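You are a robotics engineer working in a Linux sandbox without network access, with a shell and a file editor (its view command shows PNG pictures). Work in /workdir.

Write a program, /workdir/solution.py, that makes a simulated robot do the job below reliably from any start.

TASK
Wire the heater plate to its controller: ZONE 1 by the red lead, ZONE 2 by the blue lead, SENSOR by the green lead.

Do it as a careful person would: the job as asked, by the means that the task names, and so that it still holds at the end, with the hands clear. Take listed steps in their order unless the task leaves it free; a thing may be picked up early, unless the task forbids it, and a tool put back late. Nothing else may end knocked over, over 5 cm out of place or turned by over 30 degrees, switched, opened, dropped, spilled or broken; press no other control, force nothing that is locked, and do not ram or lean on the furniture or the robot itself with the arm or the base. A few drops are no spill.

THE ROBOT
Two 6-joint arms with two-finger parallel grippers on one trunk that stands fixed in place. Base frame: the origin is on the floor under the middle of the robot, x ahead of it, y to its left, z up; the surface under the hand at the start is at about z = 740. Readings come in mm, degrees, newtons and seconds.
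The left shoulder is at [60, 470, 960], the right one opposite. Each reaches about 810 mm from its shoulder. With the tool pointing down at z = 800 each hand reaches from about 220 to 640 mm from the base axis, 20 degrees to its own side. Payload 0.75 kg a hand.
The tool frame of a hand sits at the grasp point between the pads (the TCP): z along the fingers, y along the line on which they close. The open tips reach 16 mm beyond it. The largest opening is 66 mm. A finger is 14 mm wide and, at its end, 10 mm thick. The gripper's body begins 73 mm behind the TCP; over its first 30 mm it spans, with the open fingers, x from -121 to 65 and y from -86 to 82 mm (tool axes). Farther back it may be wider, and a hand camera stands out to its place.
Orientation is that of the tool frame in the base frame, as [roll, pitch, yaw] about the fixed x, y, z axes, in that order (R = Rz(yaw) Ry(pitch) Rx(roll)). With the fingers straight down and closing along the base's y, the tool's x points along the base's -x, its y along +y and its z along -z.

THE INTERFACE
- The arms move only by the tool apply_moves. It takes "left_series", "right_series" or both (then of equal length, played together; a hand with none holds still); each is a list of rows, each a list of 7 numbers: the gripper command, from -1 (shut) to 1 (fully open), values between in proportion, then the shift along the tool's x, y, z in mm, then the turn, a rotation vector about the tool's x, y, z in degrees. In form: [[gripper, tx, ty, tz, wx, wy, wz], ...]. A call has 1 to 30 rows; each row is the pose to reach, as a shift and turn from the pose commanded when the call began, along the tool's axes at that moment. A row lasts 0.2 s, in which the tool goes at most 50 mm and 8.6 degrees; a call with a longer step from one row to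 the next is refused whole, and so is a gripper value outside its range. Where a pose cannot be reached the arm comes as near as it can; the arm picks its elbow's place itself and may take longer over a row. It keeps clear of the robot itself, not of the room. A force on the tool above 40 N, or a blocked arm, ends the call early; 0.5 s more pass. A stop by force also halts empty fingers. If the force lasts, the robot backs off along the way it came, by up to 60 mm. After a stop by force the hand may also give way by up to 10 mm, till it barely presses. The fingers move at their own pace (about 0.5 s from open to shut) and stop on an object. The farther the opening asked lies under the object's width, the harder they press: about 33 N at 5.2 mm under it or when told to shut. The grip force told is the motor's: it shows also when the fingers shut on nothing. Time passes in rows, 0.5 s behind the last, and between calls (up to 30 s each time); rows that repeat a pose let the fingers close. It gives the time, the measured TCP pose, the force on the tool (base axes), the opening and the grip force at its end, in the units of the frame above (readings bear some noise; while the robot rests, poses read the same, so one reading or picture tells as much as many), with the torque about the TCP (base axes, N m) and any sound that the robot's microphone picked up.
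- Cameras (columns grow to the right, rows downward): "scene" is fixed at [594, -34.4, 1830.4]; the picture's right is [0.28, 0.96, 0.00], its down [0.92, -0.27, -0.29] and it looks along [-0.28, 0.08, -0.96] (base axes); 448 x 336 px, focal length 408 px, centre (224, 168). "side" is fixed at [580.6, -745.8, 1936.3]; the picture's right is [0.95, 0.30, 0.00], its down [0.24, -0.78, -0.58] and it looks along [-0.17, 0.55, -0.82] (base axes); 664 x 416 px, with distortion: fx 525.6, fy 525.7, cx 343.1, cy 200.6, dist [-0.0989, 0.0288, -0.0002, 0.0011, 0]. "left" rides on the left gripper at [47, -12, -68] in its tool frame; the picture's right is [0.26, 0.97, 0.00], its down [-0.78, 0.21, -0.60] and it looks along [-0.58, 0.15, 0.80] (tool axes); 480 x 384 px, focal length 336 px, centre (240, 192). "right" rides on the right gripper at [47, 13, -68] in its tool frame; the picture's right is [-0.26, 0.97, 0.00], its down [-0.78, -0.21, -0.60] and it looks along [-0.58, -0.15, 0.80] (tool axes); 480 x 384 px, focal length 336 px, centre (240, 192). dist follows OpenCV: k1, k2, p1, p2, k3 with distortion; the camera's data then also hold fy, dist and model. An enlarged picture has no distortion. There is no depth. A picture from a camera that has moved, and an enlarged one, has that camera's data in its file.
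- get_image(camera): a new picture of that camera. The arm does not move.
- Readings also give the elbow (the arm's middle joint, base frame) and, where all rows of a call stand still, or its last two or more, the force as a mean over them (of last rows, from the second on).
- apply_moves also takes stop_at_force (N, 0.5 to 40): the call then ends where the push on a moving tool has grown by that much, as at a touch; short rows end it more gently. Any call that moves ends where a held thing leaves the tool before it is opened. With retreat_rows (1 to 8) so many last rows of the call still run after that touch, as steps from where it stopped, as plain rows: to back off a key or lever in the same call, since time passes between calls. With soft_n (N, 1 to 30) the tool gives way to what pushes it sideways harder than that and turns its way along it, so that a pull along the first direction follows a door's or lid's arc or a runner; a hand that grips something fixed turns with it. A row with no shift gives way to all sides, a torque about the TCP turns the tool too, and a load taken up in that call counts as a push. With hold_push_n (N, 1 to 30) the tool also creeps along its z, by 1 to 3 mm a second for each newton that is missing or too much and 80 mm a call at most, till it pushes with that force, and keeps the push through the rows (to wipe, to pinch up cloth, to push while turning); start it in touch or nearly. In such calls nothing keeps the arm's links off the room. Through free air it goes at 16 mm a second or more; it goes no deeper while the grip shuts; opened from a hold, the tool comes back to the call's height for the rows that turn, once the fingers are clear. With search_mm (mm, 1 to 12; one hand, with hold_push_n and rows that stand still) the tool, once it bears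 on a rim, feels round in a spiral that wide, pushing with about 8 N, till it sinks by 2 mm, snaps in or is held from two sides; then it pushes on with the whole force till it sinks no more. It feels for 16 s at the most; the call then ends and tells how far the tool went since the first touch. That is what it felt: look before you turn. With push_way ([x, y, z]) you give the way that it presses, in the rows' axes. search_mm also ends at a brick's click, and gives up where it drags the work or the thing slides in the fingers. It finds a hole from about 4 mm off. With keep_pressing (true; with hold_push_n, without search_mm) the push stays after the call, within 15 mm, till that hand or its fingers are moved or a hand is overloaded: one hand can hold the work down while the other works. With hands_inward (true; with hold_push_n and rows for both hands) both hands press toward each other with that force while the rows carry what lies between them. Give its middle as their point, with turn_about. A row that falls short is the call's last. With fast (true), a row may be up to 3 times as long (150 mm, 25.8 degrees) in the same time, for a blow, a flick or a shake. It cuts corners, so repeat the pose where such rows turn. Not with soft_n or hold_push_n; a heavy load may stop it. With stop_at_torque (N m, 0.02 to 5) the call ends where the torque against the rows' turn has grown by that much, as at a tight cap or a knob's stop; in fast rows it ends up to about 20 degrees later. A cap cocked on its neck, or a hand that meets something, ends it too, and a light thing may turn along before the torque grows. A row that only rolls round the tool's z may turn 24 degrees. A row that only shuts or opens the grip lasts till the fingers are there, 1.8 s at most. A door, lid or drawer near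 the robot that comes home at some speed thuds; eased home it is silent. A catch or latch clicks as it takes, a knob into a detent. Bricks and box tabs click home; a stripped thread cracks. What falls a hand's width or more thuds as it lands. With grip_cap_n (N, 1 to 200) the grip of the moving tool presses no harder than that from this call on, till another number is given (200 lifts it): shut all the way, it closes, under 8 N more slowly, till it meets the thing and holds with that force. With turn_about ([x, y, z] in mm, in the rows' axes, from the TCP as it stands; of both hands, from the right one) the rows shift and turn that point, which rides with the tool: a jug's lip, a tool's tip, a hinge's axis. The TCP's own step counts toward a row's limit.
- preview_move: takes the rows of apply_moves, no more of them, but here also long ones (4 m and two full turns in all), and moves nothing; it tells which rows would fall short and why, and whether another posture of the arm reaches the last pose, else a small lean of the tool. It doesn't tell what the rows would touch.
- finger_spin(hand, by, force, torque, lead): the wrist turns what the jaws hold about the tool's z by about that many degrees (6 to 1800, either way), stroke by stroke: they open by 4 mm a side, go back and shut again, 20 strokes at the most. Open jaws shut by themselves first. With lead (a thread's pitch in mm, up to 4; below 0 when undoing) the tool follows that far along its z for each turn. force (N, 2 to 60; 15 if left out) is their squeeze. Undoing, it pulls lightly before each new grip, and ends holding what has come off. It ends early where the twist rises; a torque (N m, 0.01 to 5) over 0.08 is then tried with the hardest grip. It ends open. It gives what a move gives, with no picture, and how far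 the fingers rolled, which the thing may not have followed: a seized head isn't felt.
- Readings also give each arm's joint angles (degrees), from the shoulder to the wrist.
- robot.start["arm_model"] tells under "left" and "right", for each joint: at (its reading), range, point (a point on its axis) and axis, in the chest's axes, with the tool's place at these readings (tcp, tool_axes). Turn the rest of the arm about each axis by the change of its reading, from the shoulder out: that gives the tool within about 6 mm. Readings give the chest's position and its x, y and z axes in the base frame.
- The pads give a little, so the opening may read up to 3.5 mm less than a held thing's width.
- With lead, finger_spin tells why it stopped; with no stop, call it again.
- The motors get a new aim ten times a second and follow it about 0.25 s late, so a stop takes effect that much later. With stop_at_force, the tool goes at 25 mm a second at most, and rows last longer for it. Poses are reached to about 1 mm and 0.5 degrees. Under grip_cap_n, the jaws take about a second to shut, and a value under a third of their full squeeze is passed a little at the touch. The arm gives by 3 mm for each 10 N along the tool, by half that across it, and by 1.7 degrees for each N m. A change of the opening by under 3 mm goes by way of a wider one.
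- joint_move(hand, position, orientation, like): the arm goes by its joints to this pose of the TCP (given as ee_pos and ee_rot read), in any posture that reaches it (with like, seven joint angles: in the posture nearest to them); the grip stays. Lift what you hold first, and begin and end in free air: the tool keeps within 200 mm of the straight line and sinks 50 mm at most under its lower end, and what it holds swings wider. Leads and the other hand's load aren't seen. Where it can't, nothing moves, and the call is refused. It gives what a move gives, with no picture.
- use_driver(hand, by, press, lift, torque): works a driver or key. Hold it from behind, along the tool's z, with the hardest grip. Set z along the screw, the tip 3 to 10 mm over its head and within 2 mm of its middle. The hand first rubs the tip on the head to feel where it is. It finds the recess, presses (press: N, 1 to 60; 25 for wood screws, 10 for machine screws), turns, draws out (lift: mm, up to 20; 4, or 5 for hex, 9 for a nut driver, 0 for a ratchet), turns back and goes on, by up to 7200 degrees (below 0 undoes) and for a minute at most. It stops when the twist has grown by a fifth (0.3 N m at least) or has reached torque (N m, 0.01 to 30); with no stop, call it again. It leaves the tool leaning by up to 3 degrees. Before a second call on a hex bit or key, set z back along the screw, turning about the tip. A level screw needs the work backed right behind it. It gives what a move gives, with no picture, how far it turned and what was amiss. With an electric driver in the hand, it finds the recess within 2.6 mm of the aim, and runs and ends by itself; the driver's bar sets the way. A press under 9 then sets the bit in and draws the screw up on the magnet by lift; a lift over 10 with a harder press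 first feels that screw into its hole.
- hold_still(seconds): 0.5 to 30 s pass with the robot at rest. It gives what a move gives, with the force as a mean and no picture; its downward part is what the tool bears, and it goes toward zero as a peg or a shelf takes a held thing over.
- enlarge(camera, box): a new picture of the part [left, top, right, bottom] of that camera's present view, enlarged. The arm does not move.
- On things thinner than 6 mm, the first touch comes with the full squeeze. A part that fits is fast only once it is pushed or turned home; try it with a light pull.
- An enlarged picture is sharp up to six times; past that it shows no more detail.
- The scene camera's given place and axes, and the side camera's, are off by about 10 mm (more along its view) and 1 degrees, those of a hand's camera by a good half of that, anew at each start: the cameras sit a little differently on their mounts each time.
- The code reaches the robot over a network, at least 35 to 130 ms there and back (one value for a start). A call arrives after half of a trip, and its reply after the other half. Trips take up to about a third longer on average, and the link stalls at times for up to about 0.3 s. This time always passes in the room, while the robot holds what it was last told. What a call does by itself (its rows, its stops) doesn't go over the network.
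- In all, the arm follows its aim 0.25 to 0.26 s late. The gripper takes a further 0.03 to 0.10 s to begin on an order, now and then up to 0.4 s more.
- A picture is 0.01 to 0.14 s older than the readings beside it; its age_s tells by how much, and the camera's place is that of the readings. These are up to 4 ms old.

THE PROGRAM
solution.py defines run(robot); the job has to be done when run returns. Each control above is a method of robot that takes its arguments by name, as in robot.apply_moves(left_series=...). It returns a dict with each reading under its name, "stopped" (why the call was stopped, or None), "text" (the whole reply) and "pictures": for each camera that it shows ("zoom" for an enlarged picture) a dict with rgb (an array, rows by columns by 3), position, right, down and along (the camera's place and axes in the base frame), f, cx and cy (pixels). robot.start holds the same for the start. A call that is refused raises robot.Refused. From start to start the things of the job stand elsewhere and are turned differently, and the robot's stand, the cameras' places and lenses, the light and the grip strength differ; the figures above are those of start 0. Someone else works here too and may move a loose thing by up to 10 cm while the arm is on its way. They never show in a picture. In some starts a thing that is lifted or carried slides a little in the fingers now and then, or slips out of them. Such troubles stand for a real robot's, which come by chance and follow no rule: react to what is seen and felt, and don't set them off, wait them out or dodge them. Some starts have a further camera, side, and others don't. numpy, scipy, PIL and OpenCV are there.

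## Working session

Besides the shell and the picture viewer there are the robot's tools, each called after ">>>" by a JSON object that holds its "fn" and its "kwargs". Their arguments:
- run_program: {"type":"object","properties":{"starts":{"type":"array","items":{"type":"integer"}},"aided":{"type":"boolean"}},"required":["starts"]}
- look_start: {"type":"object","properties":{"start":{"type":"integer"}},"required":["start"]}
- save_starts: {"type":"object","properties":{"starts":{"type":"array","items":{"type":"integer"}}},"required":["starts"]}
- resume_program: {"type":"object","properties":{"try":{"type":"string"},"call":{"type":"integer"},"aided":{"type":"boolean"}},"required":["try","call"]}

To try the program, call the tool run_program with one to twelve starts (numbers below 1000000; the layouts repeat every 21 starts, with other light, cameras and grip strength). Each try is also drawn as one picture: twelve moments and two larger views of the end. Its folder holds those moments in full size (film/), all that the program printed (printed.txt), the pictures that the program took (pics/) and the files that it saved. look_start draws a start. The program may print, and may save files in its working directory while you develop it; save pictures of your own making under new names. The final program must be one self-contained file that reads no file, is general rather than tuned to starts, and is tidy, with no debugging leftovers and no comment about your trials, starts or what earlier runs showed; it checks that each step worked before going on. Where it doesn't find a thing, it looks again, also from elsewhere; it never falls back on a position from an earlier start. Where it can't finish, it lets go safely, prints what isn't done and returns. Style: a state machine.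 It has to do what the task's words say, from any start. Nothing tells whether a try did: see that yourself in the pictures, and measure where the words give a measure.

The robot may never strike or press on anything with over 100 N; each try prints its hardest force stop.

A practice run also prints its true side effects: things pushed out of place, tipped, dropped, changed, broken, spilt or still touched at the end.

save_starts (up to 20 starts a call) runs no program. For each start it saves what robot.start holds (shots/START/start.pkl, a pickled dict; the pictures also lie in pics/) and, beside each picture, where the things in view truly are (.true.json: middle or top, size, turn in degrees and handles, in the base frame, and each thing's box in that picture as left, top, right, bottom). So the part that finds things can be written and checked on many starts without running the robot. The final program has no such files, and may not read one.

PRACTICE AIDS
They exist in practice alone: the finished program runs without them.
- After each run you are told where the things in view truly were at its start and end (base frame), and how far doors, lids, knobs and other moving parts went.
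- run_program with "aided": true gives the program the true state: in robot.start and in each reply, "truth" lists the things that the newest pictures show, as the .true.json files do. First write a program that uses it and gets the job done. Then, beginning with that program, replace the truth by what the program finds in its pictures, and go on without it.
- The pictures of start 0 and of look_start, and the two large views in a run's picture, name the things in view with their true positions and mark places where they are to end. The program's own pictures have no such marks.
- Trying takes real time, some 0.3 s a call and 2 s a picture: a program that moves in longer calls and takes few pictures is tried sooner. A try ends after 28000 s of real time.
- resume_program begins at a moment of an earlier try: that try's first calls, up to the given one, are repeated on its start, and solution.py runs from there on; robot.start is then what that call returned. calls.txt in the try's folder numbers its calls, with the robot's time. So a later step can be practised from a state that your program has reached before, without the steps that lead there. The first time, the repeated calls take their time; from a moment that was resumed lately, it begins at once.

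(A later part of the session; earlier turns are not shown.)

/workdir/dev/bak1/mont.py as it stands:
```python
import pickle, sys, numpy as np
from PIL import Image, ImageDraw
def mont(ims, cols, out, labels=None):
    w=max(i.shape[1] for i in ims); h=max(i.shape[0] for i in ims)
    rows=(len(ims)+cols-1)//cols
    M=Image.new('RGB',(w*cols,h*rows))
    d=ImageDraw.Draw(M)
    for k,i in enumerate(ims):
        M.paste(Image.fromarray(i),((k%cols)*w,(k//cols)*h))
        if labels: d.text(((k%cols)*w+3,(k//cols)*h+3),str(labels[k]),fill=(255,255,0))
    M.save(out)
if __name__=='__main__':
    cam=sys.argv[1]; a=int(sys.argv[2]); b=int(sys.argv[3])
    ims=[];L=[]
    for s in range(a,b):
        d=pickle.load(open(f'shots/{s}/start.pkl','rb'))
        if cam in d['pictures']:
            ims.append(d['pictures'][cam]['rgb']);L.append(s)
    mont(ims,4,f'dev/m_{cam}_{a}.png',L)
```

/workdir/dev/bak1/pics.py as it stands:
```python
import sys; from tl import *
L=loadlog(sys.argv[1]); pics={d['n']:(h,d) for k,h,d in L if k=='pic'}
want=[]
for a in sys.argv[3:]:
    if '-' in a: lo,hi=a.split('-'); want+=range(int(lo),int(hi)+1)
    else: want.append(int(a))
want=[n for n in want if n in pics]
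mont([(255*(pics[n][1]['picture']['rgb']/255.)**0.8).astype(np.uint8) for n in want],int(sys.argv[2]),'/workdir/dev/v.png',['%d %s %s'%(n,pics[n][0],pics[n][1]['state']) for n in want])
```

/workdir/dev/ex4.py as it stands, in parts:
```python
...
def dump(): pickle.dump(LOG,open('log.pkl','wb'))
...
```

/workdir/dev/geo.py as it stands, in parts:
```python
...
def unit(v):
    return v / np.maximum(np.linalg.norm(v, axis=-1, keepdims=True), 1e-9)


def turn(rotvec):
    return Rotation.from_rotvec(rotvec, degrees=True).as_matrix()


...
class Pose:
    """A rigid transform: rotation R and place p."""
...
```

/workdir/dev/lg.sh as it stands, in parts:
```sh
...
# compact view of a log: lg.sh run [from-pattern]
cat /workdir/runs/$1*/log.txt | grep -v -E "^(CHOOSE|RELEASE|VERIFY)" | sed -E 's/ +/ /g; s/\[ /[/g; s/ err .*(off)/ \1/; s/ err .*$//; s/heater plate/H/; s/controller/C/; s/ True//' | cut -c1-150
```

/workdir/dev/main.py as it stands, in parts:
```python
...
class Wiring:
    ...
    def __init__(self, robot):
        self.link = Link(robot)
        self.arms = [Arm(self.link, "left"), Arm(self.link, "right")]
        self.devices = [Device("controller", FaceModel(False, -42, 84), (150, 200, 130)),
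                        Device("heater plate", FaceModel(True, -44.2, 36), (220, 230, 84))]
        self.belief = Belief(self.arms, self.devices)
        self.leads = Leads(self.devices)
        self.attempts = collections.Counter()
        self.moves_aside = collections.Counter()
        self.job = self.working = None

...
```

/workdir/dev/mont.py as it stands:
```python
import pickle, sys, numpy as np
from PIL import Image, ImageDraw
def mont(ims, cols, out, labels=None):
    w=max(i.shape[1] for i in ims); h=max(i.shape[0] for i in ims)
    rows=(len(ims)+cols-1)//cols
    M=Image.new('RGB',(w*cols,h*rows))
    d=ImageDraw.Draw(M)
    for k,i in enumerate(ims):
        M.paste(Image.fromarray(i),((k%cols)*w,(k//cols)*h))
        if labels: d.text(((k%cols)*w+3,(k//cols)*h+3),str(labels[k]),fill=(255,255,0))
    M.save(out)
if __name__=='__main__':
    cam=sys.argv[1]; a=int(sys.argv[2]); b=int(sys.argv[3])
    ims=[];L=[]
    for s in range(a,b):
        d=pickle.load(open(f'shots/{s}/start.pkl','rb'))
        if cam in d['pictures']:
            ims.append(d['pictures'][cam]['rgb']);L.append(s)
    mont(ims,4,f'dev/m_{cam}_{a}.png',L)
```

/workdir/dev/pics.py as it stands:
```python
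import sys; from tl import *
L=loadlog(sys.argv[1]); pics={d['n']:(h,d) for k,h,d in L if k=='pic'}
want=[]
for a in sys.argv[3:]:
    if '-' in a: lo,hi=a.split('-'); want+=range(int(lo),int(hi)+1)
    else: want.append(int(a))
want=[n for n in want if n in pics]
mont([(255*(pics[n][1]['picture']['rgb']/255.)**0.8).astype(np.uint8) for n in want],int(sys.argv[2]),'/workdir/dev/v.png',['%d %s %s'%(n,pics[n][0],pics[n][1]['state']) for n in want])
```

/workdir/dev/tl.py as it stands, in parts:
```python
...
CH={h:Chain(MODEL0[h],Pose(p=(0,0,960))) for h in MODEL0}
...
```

```bash
cd /workdir/dev; f(){ cat ../runs/$1/log.txt | sed -E 's/ +/ /g; s/\[ /[/g; s/heater plate/H/; s/controller/C/; s/ True//; s/ err .*(off)/ \1/; s/ err .*$//' | cut -c1-150 | sed -n "/#$2 /,/#$3 /p" | grep -v -E "^LOCATE|^CHOOSE|!!|^RELEASE|^VERIFY"; }; f 018_start11 10 31; echo; f 018_start11 51 66
```

```text
 #10 plug [461.9 390.6 748.1] y43.6 t-2.2 miss [-1.2 -4.1 0.9] T[464. 403. 749.] y48 t0
GRIP 50s call 28
 width 17.7
 #11 held 17.2 [2. 0. -0.7] [0. -1.3 -1.5] q0.67 T[460. 401. 792.] y46 t1
CARRY 53s call 31
 #12 held 17.2 [1.3 0.3 -0.5] [0. -2. -0.5] q0.79 T[488. 284. 856.] y8 t0
 #12 face 102/106 [548.9 216.3 784.5] 5.7
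ALIGN 56s call 33 0 D384 [34.2 16.2 115.1 -47. 27.8 76.5]
 #13 held 17.2 [1.3 0.1 -0.6] [0. -1.7 -0.7] q0.74 T[500. 288. 785.] y7 t1
 #13 face 43/50 [548.8 216. 784.5] 5.6 off [-17.4 3.1 1.6]
 #14 held 17.2 [1.3 0.2 -0.5] [0. -2. -0.6] q0.72 T[513. 287. 782.] y7 t1
 #14 face 43/46 [548.8 216.6 784.5] 5.9 off [-3.7 0. -1.5]
 #15 held 17.2 [1.3 0.2 -0.5] [0. -2. -0.5] q0.73 T[511. 287. 784.] y7 t0
 #15 face 49/51 [548.9 216.6 784.5] 5.9 off [-5.2 0.1 -0. ]
PUSH 63s call 39
 off [3.1 -0.3 0.8] F [-11.1 6.6 4.5] 17.2 T[519. 287. 784.] y7 t2
 off [6. 0. 0.6] F [-13.8 9.5 6.6] 17.2 T[522. 288. 784.] y8 t1
 off [8.1 0.1 -0.7] F [-17.6 10.9 8.5] 17.3 T[523. 288. 783.] y7 t4
 off [9.1 1.1 -2.3] F [-23.7 12. 9.9] 16.8 T[524. 288. 782.] y6 t6
 off [9. 0.7 -3. ] F [-25.2 11.9 11.1] 16.7 T[524. 288. 782.] y5 t7
 off [9.3 1. -3.4] F [-26.8 9.7 12.3] 16.7 T[524. 288. 781.] y5 t8
 off [10. 1.5 -3.7] F [-28.6 7.8 13.2] 16.7 T[524. 288. 781.] y5 t9
 off [10.7 1.4 -3.8] F [-29.9 4.5 12.4] 16.7 T[524. 288. 781.] y5 t10
 off [10.8 0.8 -3.7] F [-31.8 7.3 9.4] 16.7 T[524. 288. 781.] y5 t10
 off [10.6 0.9 -3.9] F [-32.1 4.1 8.4] 16.7 T[525. 288. 781.] y4 t10
 off [11.2 1.7 -3.7] F [-33.8 5.6 9.5] 16.6 T[525. 288. 781.] y4 t10
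 off [11.1 0.5 -3.4] F [1.7 -4.5 3.1] 16.6 T[525. 288. 781.] y4 t10
 #16 face 75/78 [548.8 216.3 784.5] 5.7
 #16 socket red False [-3.8 -0.1 0.2] q0.89 T[525. 288. 783.] y6 t4
PLAN 75s call 54 red C 
HOVER 75s call 54 left [28 0 0 0] None
 #17 plug [521.4 275.1 779.9] y5.8 t4.8 miss [-66.5 -0.1 80.3] T[525. 288. 783.] y6 t4
DESCEND 78s call 57
 #18 plug [520.7 275.7 781.4] y5.7 t4.3 miss [-8.6 -1.3 33.9] T[525. 288. 783.] y6 t4
 #19 plug [520.1 275. 781.5] y5.6 t4.3 miss [0.9 0.7 12.5] T[525. 288. 783.] y6 t4
 #20 plug [519.2 274.7 781.9] y5.6 t3.8 miss [2.3 -1.6 0.6] T[525. 288. 783.] y6 t4
GRIP 83s call 64
 width 16.6
 #21 held 16.3 [-1.6 0.5 -0.9] [0. 0.5 0.4] q0.73 T[489. 289. 780.] y6 t4
CARRY 86s call 67
 #22 held 16.3 [-1.1 0.8 -1. ] [0. 0.1 0.7] q0.73 T[480. 279. 866.] y7 t-1
 #22 face 117/129 [548.7 215.4 784.5] 5.1
ALIGN 88s call 69 0 D394 [33.1 15.1 112.4 -33.8 31. 61.9]
 #23 held 16.3 [-1.5 0.5 -0.9] [0. 0.3 0.2] q0.68 T[499. 288. 787.] y7 t0
 #23 face 43/47 [548.7 215. 784.5] 4.9 off [-17.3 2.6 3. ]
 #24 held 16.3 [-1.5 0.5 -0.8] [0. 0.2 0.3] q0.72 T[511. 286. 784.] y7 t0
 #24 face 40/43 [548.7 215.5 784.5] 5.3 off [-6.1 -0.1 -0.3]
PUSH 94s call 73
 off [0.2 -0.8 -1.4] F [-11.7 6.1 2.7] 16.3 T[516. 286. 783.] y7 t-1
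 off [1. -1. -1.6] F [-17.2 7.5 8. ] 16.3 T[517. 285. 783.] y8 t-1
 off [0.4 -1. -2.3] F [-20.8 7.1 5.8] 16.3 T[517. 285. 782.] y8 t-1
 off [0. -1.1 -2.6] F [4.8 -3.4 -2.4] 16.3 T[516. 285. 782.] y8 t-2
 off [-16.8 -1.2 -6.4] F [10. -6. -7.2] 16.3 T[500. 284. 778.] y8 t-2
 #25 held 16.3 [-1.6 0.5 -0.8] [0. 0.4 0.2] q0.70 T[500. 284. 778.] y8 t-2
ALIGN 98s call 79 0 D402 [31.3 28.9 110.4 -45.4 22.2 73.5]
 #26 held 16.3 [-1.7 0.6 -0.7] [0. 0.2 0.6] q0.72 T[514. 285. 788.] y7 t0
 #26 face 52/53 [548.7 215.7 784.5] 5.4 off [-2.3 -1.2 4. ]
 #27 held 16.3 [-1.6 0.5 -0.7] [0. 0.3 0.3] q0.72 T[511. 287. 785.] y7 t-1
 #27 face 45/47 [548.7 215.8 784.5] 5.5 off [-5.1 0.5 -0.1]
PUSH 102s call 83
 off [-0. 1.4 -2.9] F [-11.5 6.5 4. ] 16.3 T[516. 288. 782.] y7 t-1
 off [-0.3 1. -3.3] F [-15.9 6.3 6.4] 16.3 T[516. 288. 782.] y7 t-1
 off [0.5 1.5 -3.3] F [-21.3 7.5 6.2] 16.3 T[516. 288. 782.] y8 t-1
 off [-0. 1. -3.1] F [-0.3 -1.6 2. ] 16.3 T[516. 288. 782.] y8 t-1
 off [-16.3 3. -7.9] F [9.7 -6.9 -6.5] 16.3 T[500. 288. 778.] y8 t-1
 #28 held 16.3 [-1.7 0.4 -0.8] [0. 0.5 0.2] q0.73 T[500. 288. 778.] y8 t-1
ALIGN 107s call 89 0 D400 [31. 28.9 111. -47.7 21.9 75.6]
 #29 held 16.3 [-1.5 0.6 -0.7] [0. 0.1 0.4] q0.73 T[513. 287. 788.] y7 t0
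 #29 face 48/52 [548.7 215.7 784.5] 5.4 off [-3.7 0.1 4.1]
 #30 held 16.3 [-1.6 0.5 -0.7] [0. 0.2 0.3] q0.70 T[513. 286. 784.] y7 t-1
 #30 face 43/46 [548.7 215.8 784.5] 5.4 off [-3.9 -0.3 -0.9]
PUSH 111s call 93
 off [1.1 -0.1 -1.1] F [-19.8 9.6 9.7] 16.3 T[517. 287. 784.] y7 t-1
 off [1.6 0.4 -1.4] F [-25.4 11.3 11.7] 16.3 T[517. 287. 784.] y8 t-1
 off [6.1 0.8 -0.6] F [-16.3 7.7 7.5] 16.3 T[522. 288. 785.] y7 t0
 off [7.3 0.6 -0.6] F [-20.8 9.6 7.7] 16.3 T[523. 288. 785.] y7 t0
 off [8.7 1.5 0.1] F [-20. 6.3 8.5] 16.3 T[524. 288. 785.] y7 t0
 heard snap 
 off [11.2 0.9 -0.1] F [-19.8 5.3 7.1] 16.3 T[527. 289. 785.] y7 t0
 off [11.7 1.6 -0.6] F [0.1 -1.4 3.8] 16.3 T[527. 289. 785.] y7 t1
 #31 face 74/77 [548.7 215.5 784.5] 5.3

 #51 held 17.3 [2.9 -0.1 -1.4] [0. 0.2 0.8] q0.56 T[416. -228. 791.] y-54 t0
CARRY 194s call 163
 #52 held 17.3 [0.2 -0. -0.7] [0. 0.5 0.4] q0.64 T[578. -48. 842.] y-4 t-1
 #52 face 124/135 [644.1 -87.4 784.5] -3.4
ALIGN 198s call 165 28 D522 [43.1 45.2 72.9 -40.2 21.1 89.9]
 #53 held 17.3 [0. 0.1 -0.4] [0. 0.2 0.4] q0.65 T[597. -23. 780.] y-3 t0
 #53 face 30/32 [644.1 -87.1 784.5] -3.2 off [-18.5 -0.7 -3.9]
 #54 held 17.3 [-0.2 0.1 -0.3] [0. 0.2 0.4] q0.64 T[611. -24. 783.] y-3 t0
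 #54 face 42/45 [644.1 -87.2 784.5] -3.2 off [-4.5 -0.4 -1.6]
 #55 held 17.3 [-0.1 0.1 -0.4] [0. 0.2 0.4] q0.63 T[611. -24. 786.] y-3 t0
 #55 face 46/48 [644.1 -87.2 784.5] -3.2 off [-5.2 -0.6 1.6]
 #56 held 17.3 [0. 0. -0.4] [0. 0.1 0.3] q0.64 T[612. -23. 784.] y-2 t0
 #56 face 27/44 [644.1 -87.1 784.5] -3.2 off [-3.5 0.2 0.4]
PUSH 208s call 173
 off [0.8 1.4 -0.8] F [-24.3 -23.3 10.4] 17.3 T[616. -22. 784.] y-2 t0
 off [0.7 2.6 -0.8] F [-26.8 -22.7 9.9] 17.3 T[616. -22. 784.] y-3 t1
 heard None stopped in row 1 (right hand): the force on the tool passed its limit at 40 N (the reading
 off [0.4 2.8 -0.3] F [-0.4 2.4 2.7] 17.3 T[616. -21. 784.] y-4 t1
 off [0.2 2.4 -1. ] F [-0.6 2.7 2.5] 17.3 T[616. -21. 784.] y-4 t1
 off [-16.7 0.5 -12.9] F [15. 18. -9.5] 17.3 T[599. -22. 772.] y-4 t1
 #57 held 17.3 [1.1 -0.3 0. ] [0. -2.2 -0.3] q0.69 T[599. -22. 771.] y-4 t1
ALIGN 213s call 179 28 D558 [43.3 59.7 58.6 -38.5 20.7 87.9]
 #58 held 17.3 [-0.3 -0.1 0.3] [0. -1.7 -0.2] q0.65 T[612. -24. 796.] y-2 t1
 #58 face 25/41 [644.1 -87.1 784.5] -3.2 off [-3.7 -0.1 11.5]
 #59 held 17.3 [-0.4 -0.1 0.4] [0. -1.7 -0.2] q0.64 T[613. -23. 784.] y-2 t1
 #59 face 44/44 [644.1 -87.1 784.5] -3.2 off [-3.9 0.9 -0.1]
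PUSH 217s call 183
 off [0.6 0.9 -0.8] F [-28.2 -25.5 10.8] 17.3 T[616. -22. 784.] y-2 t0
 heard None stopped in row 1 (right hand): the force on the tool passed its limit at 40 N (the reading
 off [0.7 1.9 -1.4] F [4.5 6.6 2.7] 17.3 T[616. -21. 783.] y-3 t2
 off [-0.4 2.5 -2.1] F [4.1 6.2 3. ] 17.3 T[616. -21. 783.] y-3 t3
 off [-15.4 -0.3 -13.4] F [16.3 17.7 -9.2] 17.3 T[600. -23. 771.] y-3 t2
 #60 held 17.3 [1. -0.4 1.1] [0. -5.4 -0.6] q0.71 T[600. -23. 771.] y-3 t2
ALIGN 221s call 188 28 D560 [42.6 60. 57.4 -31.3 21.1 79.5]
 #61 held 17.3 [-0.5 -0.2 1.4] [0. -4.9 -0.5] q0.72 T[613. -22. 796.] y-2 t1
 #61 face 26/31 [644.1 -87.1 784.5] -3.1 off [-2.9 0.9 12.1]
 #62 held 17.3 [-0.4 -0.1 1.4] [0. -5. -0.4] q0.69 T[610. -24. 784.] y-2 t0
 #62 face 47/47 [644. -87. 784.5] -3.1 off [-5.8 -0.4 0.2]
PUSH 226s call 192
 off [0.2 -1. -0.3] F [-17.4 -16.5 3.9] 17.3 T[616. -25. 784.] y-2 t0
 off [0.4 0. 0.3] F [-13.6 -10.5 3.3] 17.3 T[617. -24. 785.] y-2 t1
 off [1.5 -0.1 1.1] F [-21.3 -14.3 2.6] 17.3 T[617. -24. 785.] y-2 t1
 off [-0.8 0.1 -0.4] F [13.5 13.6 -6.3] 17.3 T[616. -25. 784.] y-1 t1
 off [-17. -1.7 -11.7] F [17.9 18.7 -10.1] 17.3 T[600. -25. 774.] y-2 t0
 #63 held 17.3 [0.8 -0.3 1.1] [0. -5.3 -0.4] q0.71 T[600. -25. 774.] y-2 t0
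ALIGN 231s call 198 28 D561 [41.3 59.3 57.3 -18. 21.6 65.4]
 #64 held 17.3 [-0.5 -0.1 1.4] [0. -4.8 -0.3] q0.69 T[615. -24. 795.] y-2 t1
 #64 face 25/34 [644.1 -87. 784.5] -3.1 off [-1.2 -0.9 11. ]
 #65 held 17.3 [-0.4 -0.1 1.4] [0. -4.9 -0.3] q0.72 T[610. -22. 786.] y-2 t1
 #65 face 51/51 [644.1 -87. 784.5] -3.1 off [-5.7 2. 1.7]
 #66 held 17.3 [-0.4 -0.1 1.4] [0. -4.9 -0.2] q0.67 T[611. -24. 783.] y-2 t1
```

```bash
cd /workdir/dev; cat > pl.py <<'E'
from tl import *
np.set_printoptions(precision=2)
for f in sorted(glob.glob(f'/workdir/runs/{sys.argv[1]}*/log.pkl')):
    L=pickle.load(open(f,'rb'))
    for hand in ('left','right'):
        S=[[[],[]] for _ in range(6)]
        for k,h,d in L:
            if k!='move' or h!=hand or d['stopped'] or d['state'] not in ('hover','descend','align','carry','locate','release','grip'): continue
            a=np.r_[[d['q0']],d['aims']]
            if len(a)<3: continue
            dirn=a[-1]-a[max(-4,-len(a))]; last=a[-1]-a[-2]
            res=a[-1]-d['q']
            for j in range(6):
                if abs(dirn[j])>1.0 and last[j]*dirn[j]>0 and abs(d['q'][j]-d['q0'][j])>1 and abs(res[j])<6: S[j][int(dirn[j]>0)].append(res[j])
        print(f.split('/')[-2].ljust(12),hand[0],' | '.join('%5.2f %5.2f'%(np.median(s[0]),np.median(s[1])) for s in S),'  sd',np.array([np.mean([np.subtract(*np.percentile(x,[84,16]))/2 for x in s]) for s in S]))
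E
python3 pl.py 018;python3 pl.py 017
```

```text
018_start10  l  0.07  0.07 | -1.29  1.10 | -0.12  0.45 | -0.58  0.38 | -0.38 -0.18 | -0.21  0.17   sd [0.1  0.14 0.28 0.4  0.31 0.52]
018_start10  r -0.12  0.12 | -0.95  0.96 | -0.02  0.58 | -0.46 -0.14 | -0.46  0.21 |  0.02  0.35   sd [0.03 0.23 0.33 0.22 0.38 0.28]
018_start11  l -0.21  0.10 | -0.93  1.04 | -0.07  0.45 | -0.55  0.20 | -0.45  0.11 | -0.16  0.23   sd [0.08 0.29 0.27 0.36 0.39 0.47]
018_start11  r -0.03 -0.16 | -1.61  1.01 |  0.05  0.53 | -0.46 -0.11 | -0.47  0.34 | -0.15  0.10   sd [0.1  0.33 0.29 0.17 0.29 0.26]
018_start13  l -0.13  0.12 | -0.92  1.03 | -0.35  0.54 | -0.29 -0.20 | -0.35  0.18 |  0.03  0.49   sd [0.03 0.21 0.12 0.24 0.26 0.37]
017_start12  l -0.10  0.29 | -1.14  0.99 | -0.02  0.53 | -0.02 -0.33 | -0.45 -0.17 |  0.22  0.17   sd [0.13 0.17 0.26 0.49 0.24 0.46]
numpy/_core/fromnumeric.py:3860: RuntimeWarning: Mean of empty slice.
  return _methods._mean(a, axis=axis, dtype=dtype,
numpy/_core/_methods.py:144: RuntimeWarning: invalid value encountered in scalar divide
  ret = ret.dtype.type(ret / rcount)
Traceback (most recent call last):
  File "/workdir/dev/pl.py", line 15, in <module>
    print(f.split('/')[-2].ljust(12),hand[0],' | '.join('%5.2f %5.2f'%(np.median(s[0]),np.median(s[1])) for s in S),'  sd',np.array([np.mean([np.subtract(*np.percentile(x,[84,16]))/2 for x in s]) for s in S]))
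                                                                                                                                                           ~~~~~~~~~~~~~^^^^^^^^^^^
IndexError: index -1 is out of bounds for axis 0 with size 0
numpy/_core/fromnumeric.py:3860: RuntimeWarning: Mean of empty slice.
  return _methods._mean(a, axis=axis, dtype=dtype,
numpy/_core/_methods.py:144: RuntimeWarning: invalid value encountered in scalar divide
  ret = ret.dtype.type(ret / rcount)
Traceback (most recent call last):
  File "/workdir/dev/pl.py", line 15, in <module>
    print(f.split('/')[-2].ljust(12),hand[0],' | '.join('%5.2f %5.2f'%(np.median(s[0]),np.median(s[1])) for s in S),'  sd',np.array([np.mean([np.subtract(*np.percentile(x,[84,16]))/2 for x in s]) for s in S]))
                                                                                                                                                           ~~~~~~~~~~~~~^^^^^^^^^^^
IndexError: index -1 is out of bounds for axis 0 with size 0
```

```bash
cd /workdir/dev; cat > seg.sh <<'E'
#!/bin/sh
cat /workdir/runs/$1/log.txt | sed -E 's/ +/ /g; s/\[ /[/g; s/heater plate/H/; s/controller/C/; s/ True//; s/ err .*(off)/ \1/; s/ err .*$//; s/array//; s/np.float64//; s/ call [0-9]+//' | cut -c1-140 | sed -n "/#$2 /,/#$3 /p" | grep -v -E "^LOCATE|^CHOOSE|!!|^RELEASE|^VERIFY|^PLAN|^DESCEND [0-9]+s$|^GRIP"
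E
chmod +x seg.sh; ./seg.sh 018_start19 92 139; echo; ./seg.sh 018_start17 86 112
```

```text
 #92 loose {}
 #93 loose {'g': [(260, 335, 46)]}
HOVER 401s left [4 0 12 0] (([320., 360.]), 55)
 #94 plug [254.9 334.1 736. ] y46.9 t-1.2 miss [-44.8 -23.9 111.2] T[272. 354. 749.] y49 t0
 #95 plug [258.1 335. 743.1] y47.8 t-3.2 miss [-9. -4.1 30.6] T[272. 354. 749.] y49 t0
 #96 plug [261.6 339. 743.9] y48.1 t-4.2 miss [-6.2 -0.3 10.9] T[272. 354. 749.] y49 t0
 #97 plug [262.7 339.5 744.5] y48.3 t-4.0 miss [-0.3 -4.9 1.7] T[272. 354. 749.] y49 t0
 #98 plug [262.3 339.8 743.9] y48.4 t-4.0 miss [0. 6.3 1.8] T[272. 354. 749.] y49 t0
 #99 plug [262.1 340. 743.9] y48.3 t-3.8 miss [-1.6 -6. 1.5] T[272. 354. 749.] y49 t0
HOVER 422s left [16 0 12 0] None
 #100 plug [253.2 333. 736. ] y45.2 t-1.8 miss [-34.5 -20.8 94.5] T[274. 353. 749.] y46 t0
 #101 plug [255.9 334.7 741.3] y46.2 t-4.1 miss [-12.1 -1.6 28.5] T[274. 353. 749.] y46 t0
 #102 plug [258.2 335.3 742.6] y46.4 t-4.9 miss [-4.4 2.1 11. ] T[274. 353. 749.] y46 t0
 #103 plug [259.3 336.3 743.3] y46.2 t-4.4 miss [0.7 -5.5 1. ] T[274. 353. 749.] y46 t0
 #104 plug [258.6 336.2 742.9] y46.4 t-4.9 miss [-0.5 4.6 1. ] T[274. 353. 749.] y46 t0
 #105 plug [259.2 336.3 743.5] y46.2 t-4.8 miss [0.3 -5.1 0.7] T[274. 353. 749.] y46 t0
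HOVER 438s left [4 0 0 0] (([320., 360.]), 55)
 #106 plug [263.1 334.3 742.7] y45.4 t-1.5 miss [-25. 7.1 98.1] T[274. 353. 749.] y46 t0
 #107 plug [263.2 336.7 746.1] y45.5 t-2.9 miss [-4.7 -0.5 32.6] T[274. 353. 749.] y46 t0
 #108 plug [265.1 338. 746.7] y45.7 t-3.3 miss [-3.5 0.3 13.1] T[274. 353. 749.] y46 t0
 #109 plug [265.6 339.7 747. ] y45.7 t-3.2 miss [-0.5 -5. -0.2] T[274. 353. 749.] y46 t0
 #110 plug [265.8 338.6 747.2] y45.7 t-3.7 miss [-0.6 5.7 -1.1] T[274. 353. 749.] y46 t0
 #111 plug [265.7 339.2 747.2] y45.5 t-2.8 miss [2.6 -6.5 1.3] T[274. 353. 749.] y46 t0
HOVER 458s left [4 -16 0 0] (([350., 360.]), 55)
 #112 plug [265.6 335.2 742.3] y44.7 t-0.6 miss [-22.2 14.5 101.3] T[275. 352. 749.] y45 t0
 #113 plug [265.5 336.7 746.6] y44.7 t-1.3 miss [-2.2 -3.3 33.4] T[275. 352. 749.] y45 t0
 #114 plug [266.9 337.8 746.1] y45.3 t0.9 miss [-2.6 5.2 11.4] T[275. 352. 749.] y45 t0
 #115 plug [266.5 335.5 747.6] y43.3 t-2.5 miss [2.5 -5.1 0.7] T[276. 351. 749.] y44 t0
 #116 plug [266.7 339.6 746.3] y45.3 t-0.5 miss [-3. 5.2 -0.5] T[274. 352. 749.] y46 t0
 #117 plug [266.5 336.3 747.8] y43.0 t-1.8 miss [2.4 -4.6 -0.2] T[276. 351. 749.] y44 t0
HOVER 476s left [22 0 0 180] (([350., 360.]), 55)
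 #118 plug [280. 331.4 735.9] y42.8 t0.8 miss [57.3 18.5 86.5] T[276. 349. 749.] y42 t0
 #119 plug [274.2 336.9 740.6] y43.2 t1.8 miss [11.3 -9.7 31.5] T[276. 349. 749.] y42 t0
 #120 plug [271.9 338.2 742.2] y42.7 t1.6 miss [1.4 -2.3 11.8] T[276. 349. 749.] y42 t0
 #121 plug [271.4 339.2 742.3] y43.5 t3.6 miss [3. -4.4 1.4] T[276. 349. 749.] y42 t0
 width 17.1
 #122 held 16.5 [-4.2 -0.7 -1.8] [-0.1 -12. 1. ] q0.42 T[279. 348. 790.] y35 t16
SET_DOWN 496s
 #123 loose {}
 #124 loose {}
 #125 loose {'g': [(361, 326, 48)]}
HOVER 524s left [28 0 0 0] None
 #126 plug [328.9 337.9 724.6] y46.8 t-2.0 miss [-74.6 -36.1 101.9] T[353. 358. 749.] y51 t0
HOVER 531s left [22 0 0 0] None
 #127 plug [333.5 334.1 732.6] y48.1 t-3.2 miss [-59.9 8.6 73.8] T[353. 358. 749.] y51 t0
 #128 plug [333.9 339.6 739.5] y47.8 t-4.8 miss [-17.9 -7.9 29.1] T[353. 358. 749.] y51 t0
 #129 plug [335.6 341. 743.1] y48.3 t-8.5 miss [-4.7 4.7 7.4] T[353. 358. 750.] y51 t-3
 #130 plug False [335.6 341. 743.1] y48.3 t-8.5 miss [1.6 -11.9 8.3] T[364. 353. 751.] y50 t-7
 heard None stopped in row 3 (left hand): the held thing left the tool; the commanded pose is now the 
RECOVER 547s green C 
 heard thud stopped in row 7 (left hand): the held thing left the tool; the commanded pose is now the 
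RECOVER 554s green C 
 #131 loose {}
 #132 loose {}
 #133 loose {'g': [(387, 321, 38)]}
HOVER 572s left [22 -16 0 0] None
 #134 plug [360.8 332.7 732.2] y38.4 t-1.8 miss [-61. -10. 102.1] T[380. 357. 749.] y42 t0
HOVER 580s left [10 0 0 0] (([320., 360.]), 55)
 #135 plug False [360.8 332.7 732.2] y38.4 t-1.8 miss [-43.8 1. 92.2] T[380. 357. 749.] y42 t0
 #136 loose {}
 #137 loose {}
 #138 loose {}
 #139 loose {'g': [(257, -207, -70)]}

 #86 loose {'g': [(298, -225, -32), (298, -225, -32)]}
 #87 loose {'g': [(301, -273, -33)]}
HOVER 372s right [16 0 0 0] None
 #88 plug [299.1 -281.6 737.6] y-36.8 t0.1 miss [-67.4 6. 104.7] T[307. -247. 749.] y-35 t0
 #89 plug [305.2 -274.6 746.1] y-37.7 t1.2 miss [-7.7 -7.8 28.5] T[307. -247. 749.] y-35 t0
 #90 plug [305.3 -274.1 747.3] y-37.8 t0.9 miss [0.6 2.8 13.1] T[307. -247. 749.] y-35 t0
 #91 plug [306.5 -274.3 748.2] y-37.9 t0.9 miss [-0.2 -4.9 0.5] T[307. -247. 749.] y-35 t0
 #92 plug [306.4 -274. 748.6] y-37.8 t1.6 miss [2. 5.5 0.5] T[307. -247. 749.] y-35 t0
 #93 plug [306.8 -274.4 748.4] y-38.0 t1.0 miss [-2.8 -4.7 0.6] T[307. -247. 749.] y-35 t0
HOVER 389s right [22 -16 0 0] None
 #94 plug [292.1 -284.3 743.8] y-39.6 t-0.9 miss [-57.6 30.6 84. ] T[305. -249. 749.] y-37 t0
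 #95 plug [298.3 -278. 746.1] y-40.5 t-1.2 miss [-7.8 -8.2 32.1] T[305. -249. 749.] y-37 t0
 #96 plug [300. -276.1 747.3] y-40.6 t-0.7 miss [-1. -0. 13.5] T[305. -249. 749.] y-37 t0
 #97 plug [301.2 -276.3 748.8] y-40.6 t-0.4 miss [-1.5 0.4 0.3] T[305. -249. 749.] y-37 t0
 width 17.5
 #98 held 17.0 [2.4 -0.2 0.7] [0. -9.5 -0.2] q0.66 T[304. -253. 790.] y-57 t11
CARRY 400s
 #99 held 17.0 [2.2 -0.3 1. ] [0. -11.1 -0.4] q0.71 T[436. -94. 864.] y-2 t3
 #99 face 88/93 [499.9 -95.9 784.4] -2.8
ALIGN 404s 14 D463 [42.4 28.1 87.7 5.5 46.7 44. ]
 #100 held 17.0 [2.7 -0.3 1. ] [0. -13.1 -0.1] q0.72 T[443. -68. 782.] y0 t1
 #100 face 72/74 [499.8 -96.1 784.4] -3.0 off [-22.4 1.1 -2.1]
SET_DOWN 407s
 #101 loose {'g': [(279, -122, -2)]}
HOVER 423s right [4 0 0 0] (([320., -180.]), -55)
 #102 plug [273.1 -123.1 741.9] y-3.9 t0.1 miss [-40.7 -3.7 104.8] T[272. -94. 750.] y-3 t1
 #103 plug [275.3 -120.1 747.8] y-4.6 t-0.4 miss [-5.7 2.4 34.2] T[272. -94. 750.] y-3 t1
 #104 plug [276.2 -119.5 748.1] y-4.8 t-0.5 miss [0.3 -0.8 14.3] T[272. -94. 750.] y-3 t1
 #105 plug [276.2 -118.5 749.2] y-4.9 t-1.1 miss [-1.6 -0.4 -0.3] T[272. -94. 750.] y-3 t1
 width 17.7
 #106 held 17.7 [0.7 -0.5 0.6] [-0. 1.7 -1.6] q0.77 T[274. -100. 790.] y-6 t1
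SET_DOWN 437s
 #107 loose {'g': [(302, -182, -24)]}
HOVER 448s right [16 0 -12 0] None
 #108 plug [301.7 -182.5 739.3] y-28.2 t-2.6 miss [-70.1 14.1 94.6] T[307. -143. 750.] y-24 t-5
 #109 plug [304.7 -172.8 746.3] y-28.9 t-4.5 miss [-6.9 -4.5 29.8] T[307. -143. 750.] y-24 t-5
 #110 plug [305.2 -171.2 748. ] y-29.3 t-5.4 miss [-1.4 2.3 13.1] T[307. -143. 750.] y-24 t-5
 #111 plug [305.8 -170.1 748.3] y-29.2 t-5.4 miss [2. 0.5 -0.1] T[307. -143. 750.] y-24 t-5
 width 16.8
 #112 held False 0.1 [-2. 0. -0.] [-0.4 0. 0.1] q0.83 T[302. -150. 750.] y-24 t-5
```

```bash
cd /workdir/dev; python3 pics.py 018_start19 4 93-97 116-118 128-135
```

```text
(no output)
```

View /workdir/dev/v.png

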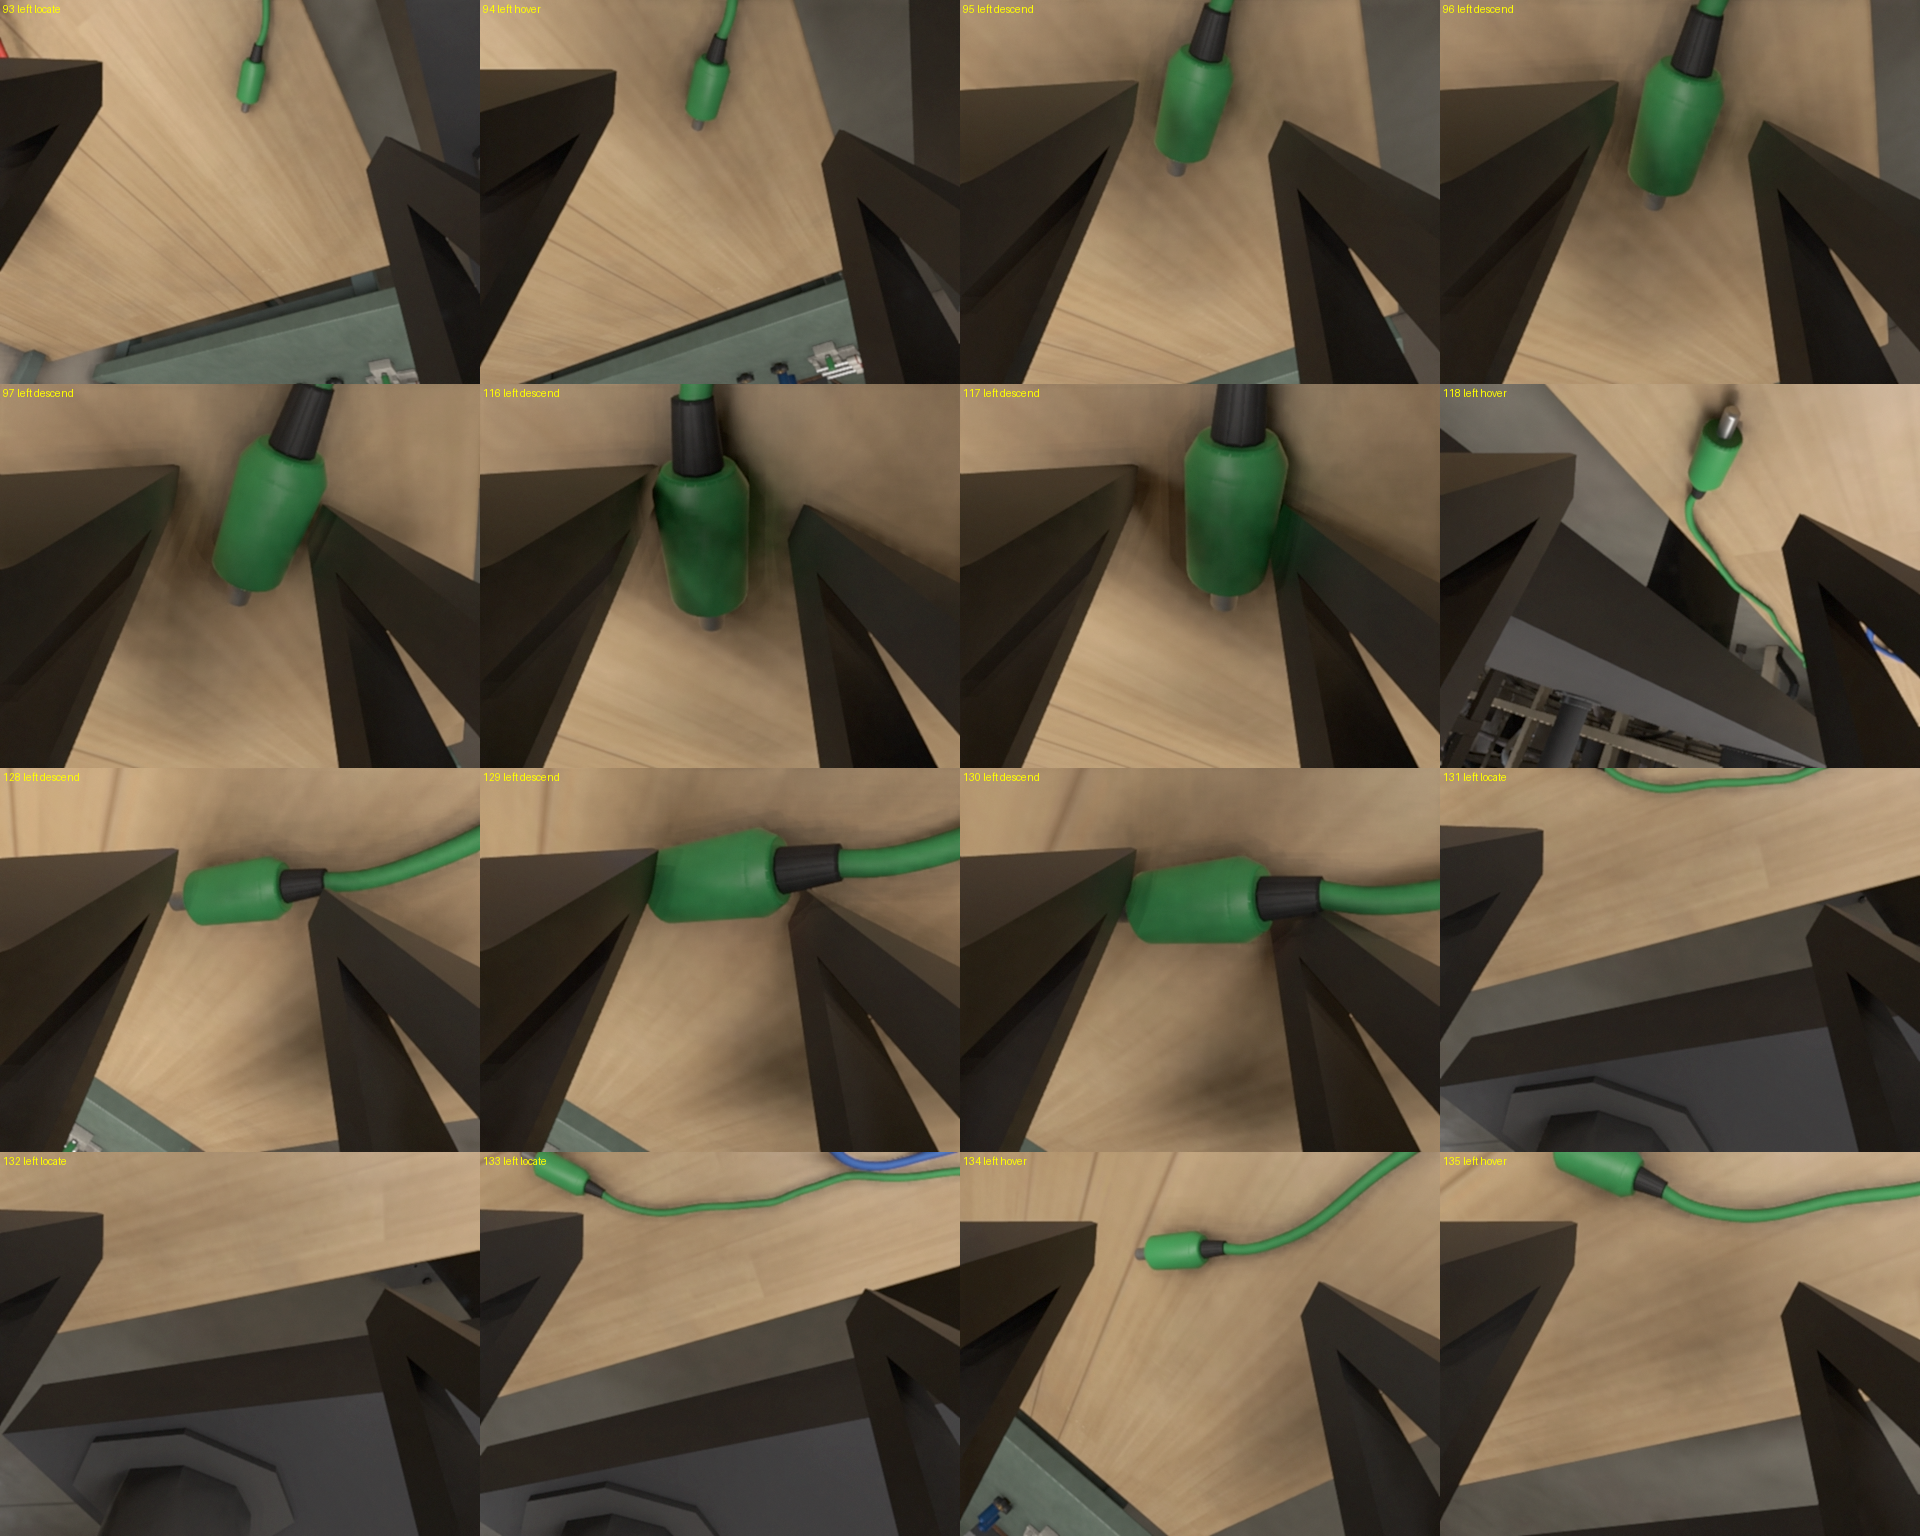

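```bash
cd /workdir/dev; cat > pl.py <<'E'
from tl import *
PLAY = np.array([0.22, 1.0, 0.6, 0.25, 0.35, 0.25])
D=[]
for f in sorted(sum((glob.glob(f'/workdir/runs/{p}*/log.pkl') for p in sys.argv[1:]),[])):
    L=pickle.load(open(f,'rb')); lead={'left':np.zeros(6),'right':np.zeros(6)}; valid={'left':False,'right':False}
    for k,h,d in L:
        if k!='move': continue
        l0=lead[h].copy(); v0=valid[h]
        if d['state']=='push' and len(d['aims'])==1 or len(d['aims'])==1 and np.allclose(d['aims'][0],d['q0']) or d['stopped']:
            lead[h]=np.zeros(6); valid[h]=False; continue
        a=np.r_[[d['q0']+l0],d['aims']]; l=l0.copy(); run=np.zeros(6)
        for df in np.diff(a,axis=0):
            big=np.abs(df)>0.03; new=np.where(big,np.sign(df)*PLAY,l); run=np.where(new!=l,0,run)+df; l=new
        lead[h]=l; valid[h]=True
        if v0: D.append(dict(f=f.split('/')[-2],h=h,state=d['state'],q0=d['q0'],q=d['q'],dc=a[-1]-a[0],dq=d['q']-d['q0'],s0=np.sign(l0),s1=np.sign(l),run=run,n=len(a),F=d['F']))
pickle.dump(D,open('pl.pkl','wb')); print(len(D))
E
python3 pl.py 016 017 018; cat > pl2.py <<'E'
from tl import *
import matplotlib
E
python3 pl2.py; python3 - <<'E'
import sys; sys.path.insert(0,'/workdir/dev')
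from tl import *
D=pickle.load(open('/workdir/dev/pl.pkl','rb'))
def radii(h,q):
    ch=CH[h]; carried=Pose(); pts=[]
    for point,axis,angle in zip(ch.points,ch.axes,q-ch.rest):
        pts.append(carried(point)); R=turn(axis*angle); carried=carried@Pose(R,point-R@point)
    tool=carried@ch.tool; u=unit((pts[4]-pts[1])*[1,1,0])
    return (pts[2]-pts[1])@u,(pts[4]-pts[1])@u,(tool((0,0,-110))-pts[1])@u
for d in D: d['r']=radii(d['h'],d['q'])
S=[d for d in D if d['state'] in ('descend','align','grip','release') and np.abs(d['dq']).max()<14]
for j in range(6):
    print('joint',j)
    for lo,hi in ((0,150),(150,220),(220,290),(290,360),(360,430),(430,500),(500,600)):
        o='  r %d-%d'%(lo,hi)
        for a,b in ((-1,1),(1,-1),(1,1),(-1,-1)):
            x=[(d['dc'][j]-d['dq'][j])*b/2 for d in S if d['s0'][j]==a and d['s1'][j]==b and lo<=d['r'][1]<hi and abs(d['run'][j])>2*[0.22, 1.0, 0.6, 0.25, 0.35, 0.25][j]+0.3]
            o+='   %+d>%+d n%3d %5.2f ±%.2f'%(a,b,len(x),np.median(x),np.subtract(*np.percentile(x,[84,16]))/2) if len(x)>2 else ' '*25
        print(o)
E
```

```text
3174
joint 0
  r 0-150                                                                                                    
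  r 150-220                                                                              -1>-1 n  4 -0.08 ±0.07
  r 220-290   -1>+1 n 13  0.19 ±0.09   +1>-1 n 14  0.20 ±0.12   +1>+1 n  7 -0.02 ±0.08   -1>-1 n 36 -0.03 ±0.07
  r 290-360   -1>+1 n 11  0.12 ±0.08   +1>-1 n 40  0.15 ±0.08   +1>+1 n  4 -0.06 ±0.07   -1>-1 n 41 -0.01 ±0.07
  r 360-430   -1>+1 n 15  0.12 ±0.06   +1>-1 n 55  0.16 ±0.08   +1>+1 n  3  0.05 ±0.02   -1>-1 n 61  0.01 ±0.07
  r 430-500   -1>+1 n 10  0.16 ±0.05   +1>-1 n 41  0.16 ±0.08                            -1>-1 n 76 -0.00 ±0.06
  r 500-600   -1>+1 n  4  0.14 ±0.04   +1>-1 n 21  0.16 ±0.07                            -1>-1 n 33 -0.01 ±0.04
joint 1
  r 0-150                                                                                                    
  r 150-220                                                     +1>+1 n  8 -0.06 ±0.10                         
  r 220-290                            +1>-1 n 17  0.91 ±0.09   +1>+1 n101  0.01 ±0.12                         
  r 290-360                            +1>-1 n 41  0.99 ±0.13   +1>+1 n122  0.04 ±0.10                         
  r 360-430   -1>+1 n 13  1.12 ±0.07   +1>-1 n 61  1.07 ±0.12   +1>+1 n195  0.01 ±0.11                         
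  r 430-500   -1>+1 n 21  1.12 ±0.11   +1>-1 n 42  1.16 ±0.22   +1>+1 n262 -0.01 ±0.08                         
  r 500-600   -1>+1 n 11  1.34 ±0.12   +1>-1 n 27  1.31 ±0.10   +1>+1 n137  0.00 ±0.08                         
joint 2
  r 0-150                                                                                                    
  r 150-220                                                                                                    
  r 220-290   -1>+1 n 14  0.32 ±0.14   +1>-1 n 20  0.29 ±0.12   +1>+1 n 10  0.00 ±0.08   -1>-1 n  4 -0.03 ±0.06
  r 290-360   -1>+1 n 12  0.38 ±0.10   +1>-1 n 41  0.34 ±0.13   +1>+1 n 26  0.05 ±0.08   -1>-1 n  5 -0.02 ±0.13
  r 360-430   -1>+1 n 24  0.39 ±0.12   +1>-1 n 56  0.38 ±0.13   +1>+1 n 40  0.04 ±0.14   -1>-1 n 93  0.00 ±0.11
  r 430-500   -1>+1 n 19  0.36 ±0.17   +1>-1 n 41  0.43 ±0.15   +1>+1 n 32  0.01 ±0.20   -1>-1 n213  0.00 ±0.12
  r 500-600   -1>+1 n 17  0.24 ±0.18   +1>-1 n 28  0.44 ±0.26   +1>+1 n 14  0.07 ±0.17   -1>-1 n107 -0.00 ±0.15
joint 3
  r 0-150                                                                                                    
  r 150-220                                                                              -1>-1 n  8 -0.26 ±0.27
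  r 220-290   -1>+1 n 18  0.12 ±0.12   +1>-1 n  6  0.16 ±0.32   +1>+1 n  8  0.03 ±0.13   -1>-1 n 86  0.10 ±0.25
  r 290-360   -1>+1 n 39  0.09 ±0.17   +1>-1 n  7  0.31 ±0.69   +1>+1 n  6  0.21 ±0.13   -1>-1 n136  0.10 ±0.24
  r 360-430   -1>+1 n 70  0.10 ±0.16   +1>-1 n 11  0.10 ±0.24   +1>+1 n 19 -0.02 ±0.18   -1>-1 n167  0.06 ±0.20
  r 430-500   -1>+1 n 47  0.07 ±0.13   +1>-1 n 11  0.21 ±0.23   +1>+1 n 78 -0.08 ±0.20   -1>-1 n 79  0.06 ±0.14
  r 500-600   -1>+1 n 32  0.10 ±0.19   +1>-1 n 15  0.19 ±0.15   +1>+1 n 41 -0.01 ±0.22   -1>-1 n 30  0.07 ±0.14
joint 4
  r 0-150                                                                                                    
  r 150-220                                                                              -1>-1 n  6 -0.10 ±0.07
  r 220-290   -1>+1 n 17  0.25 ±0.13                                                     -1>-1 n102  0.01 ±0.13
  r 290-360   -1>+1 n 42  0.23 ±0.18                                                     -1>-1 n141  0.03 ±0.13
  r 360-430   -1>+1 n 70  0.27 ±0.15   +1>-1 n 10  0.28 ±0.19   +1>+1 n 13  0.06 ±0.06   -1>-1 n179  0.05 ±0.15
  r 430-500   -1>+1 n 45  0.21 ±0.13   +1>-1 n  7  0.40 ±0.18   +1>+1 n 39 -0.03 ±0.08   -1>-1 n120  0.05 ±0.15
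  r 500-600   -1>+1 n 31  0.23 ±0.16   +1>-1 n  9  0.36 ±0.13   +1>+1 n 23 -0.01 ±0.10   -1>-1 n 54  0.04 ±0.19
joint 5
  r 0-150                                                                                                    
  r 150-220                                                     +1>+1 n  8 -0.28 ±0.41                         
  r 220-290   -1>+1 n 11  0.27 ±0.37   +1>-1 n 21  0.11 ±0.16   +1>+1 n 73  0.12 ±0.30   -1>-1 n  7 -0.12 ±0.18
  r 290-360   -1>+1 n 20  0.38 ±0.26   +1>-1 n 51  0.11 ±0.26   +1>+1 n106  0.06 ±0.27   -1>-1 n  7  0.07 ±0.21
  r 360-430   -1>+1 n 45  0.20 ±0.30   +1>-1 n100  0.08 ±0.22   +1>+1 n 81  0.04 ±0.22   -1>-1 n 30 -0.02 ±0.16
  r 430-500   -1>+1 n 30  0.30 ±0.14   +1>-1 n 69  0.12 ±0.16   +1>+1 n 47  0.03 ±0.15   -1>-1 n 91 -0.04 ±0.22
  r 500-600   -1>+1 n 23  0.18 ±0.23   +1>-1 n 47  0.13 ±0.23   +1>+1 n 19  0.07 ±0.21   -1>-1 n 44 -0.03 ±0.28Traceback (most recent call last):
  File "/workdir/dev/pl2.py", line 2, in <module>
    import matplotlib
ModuleNotFoundError: No module named 'matplotlib'
```

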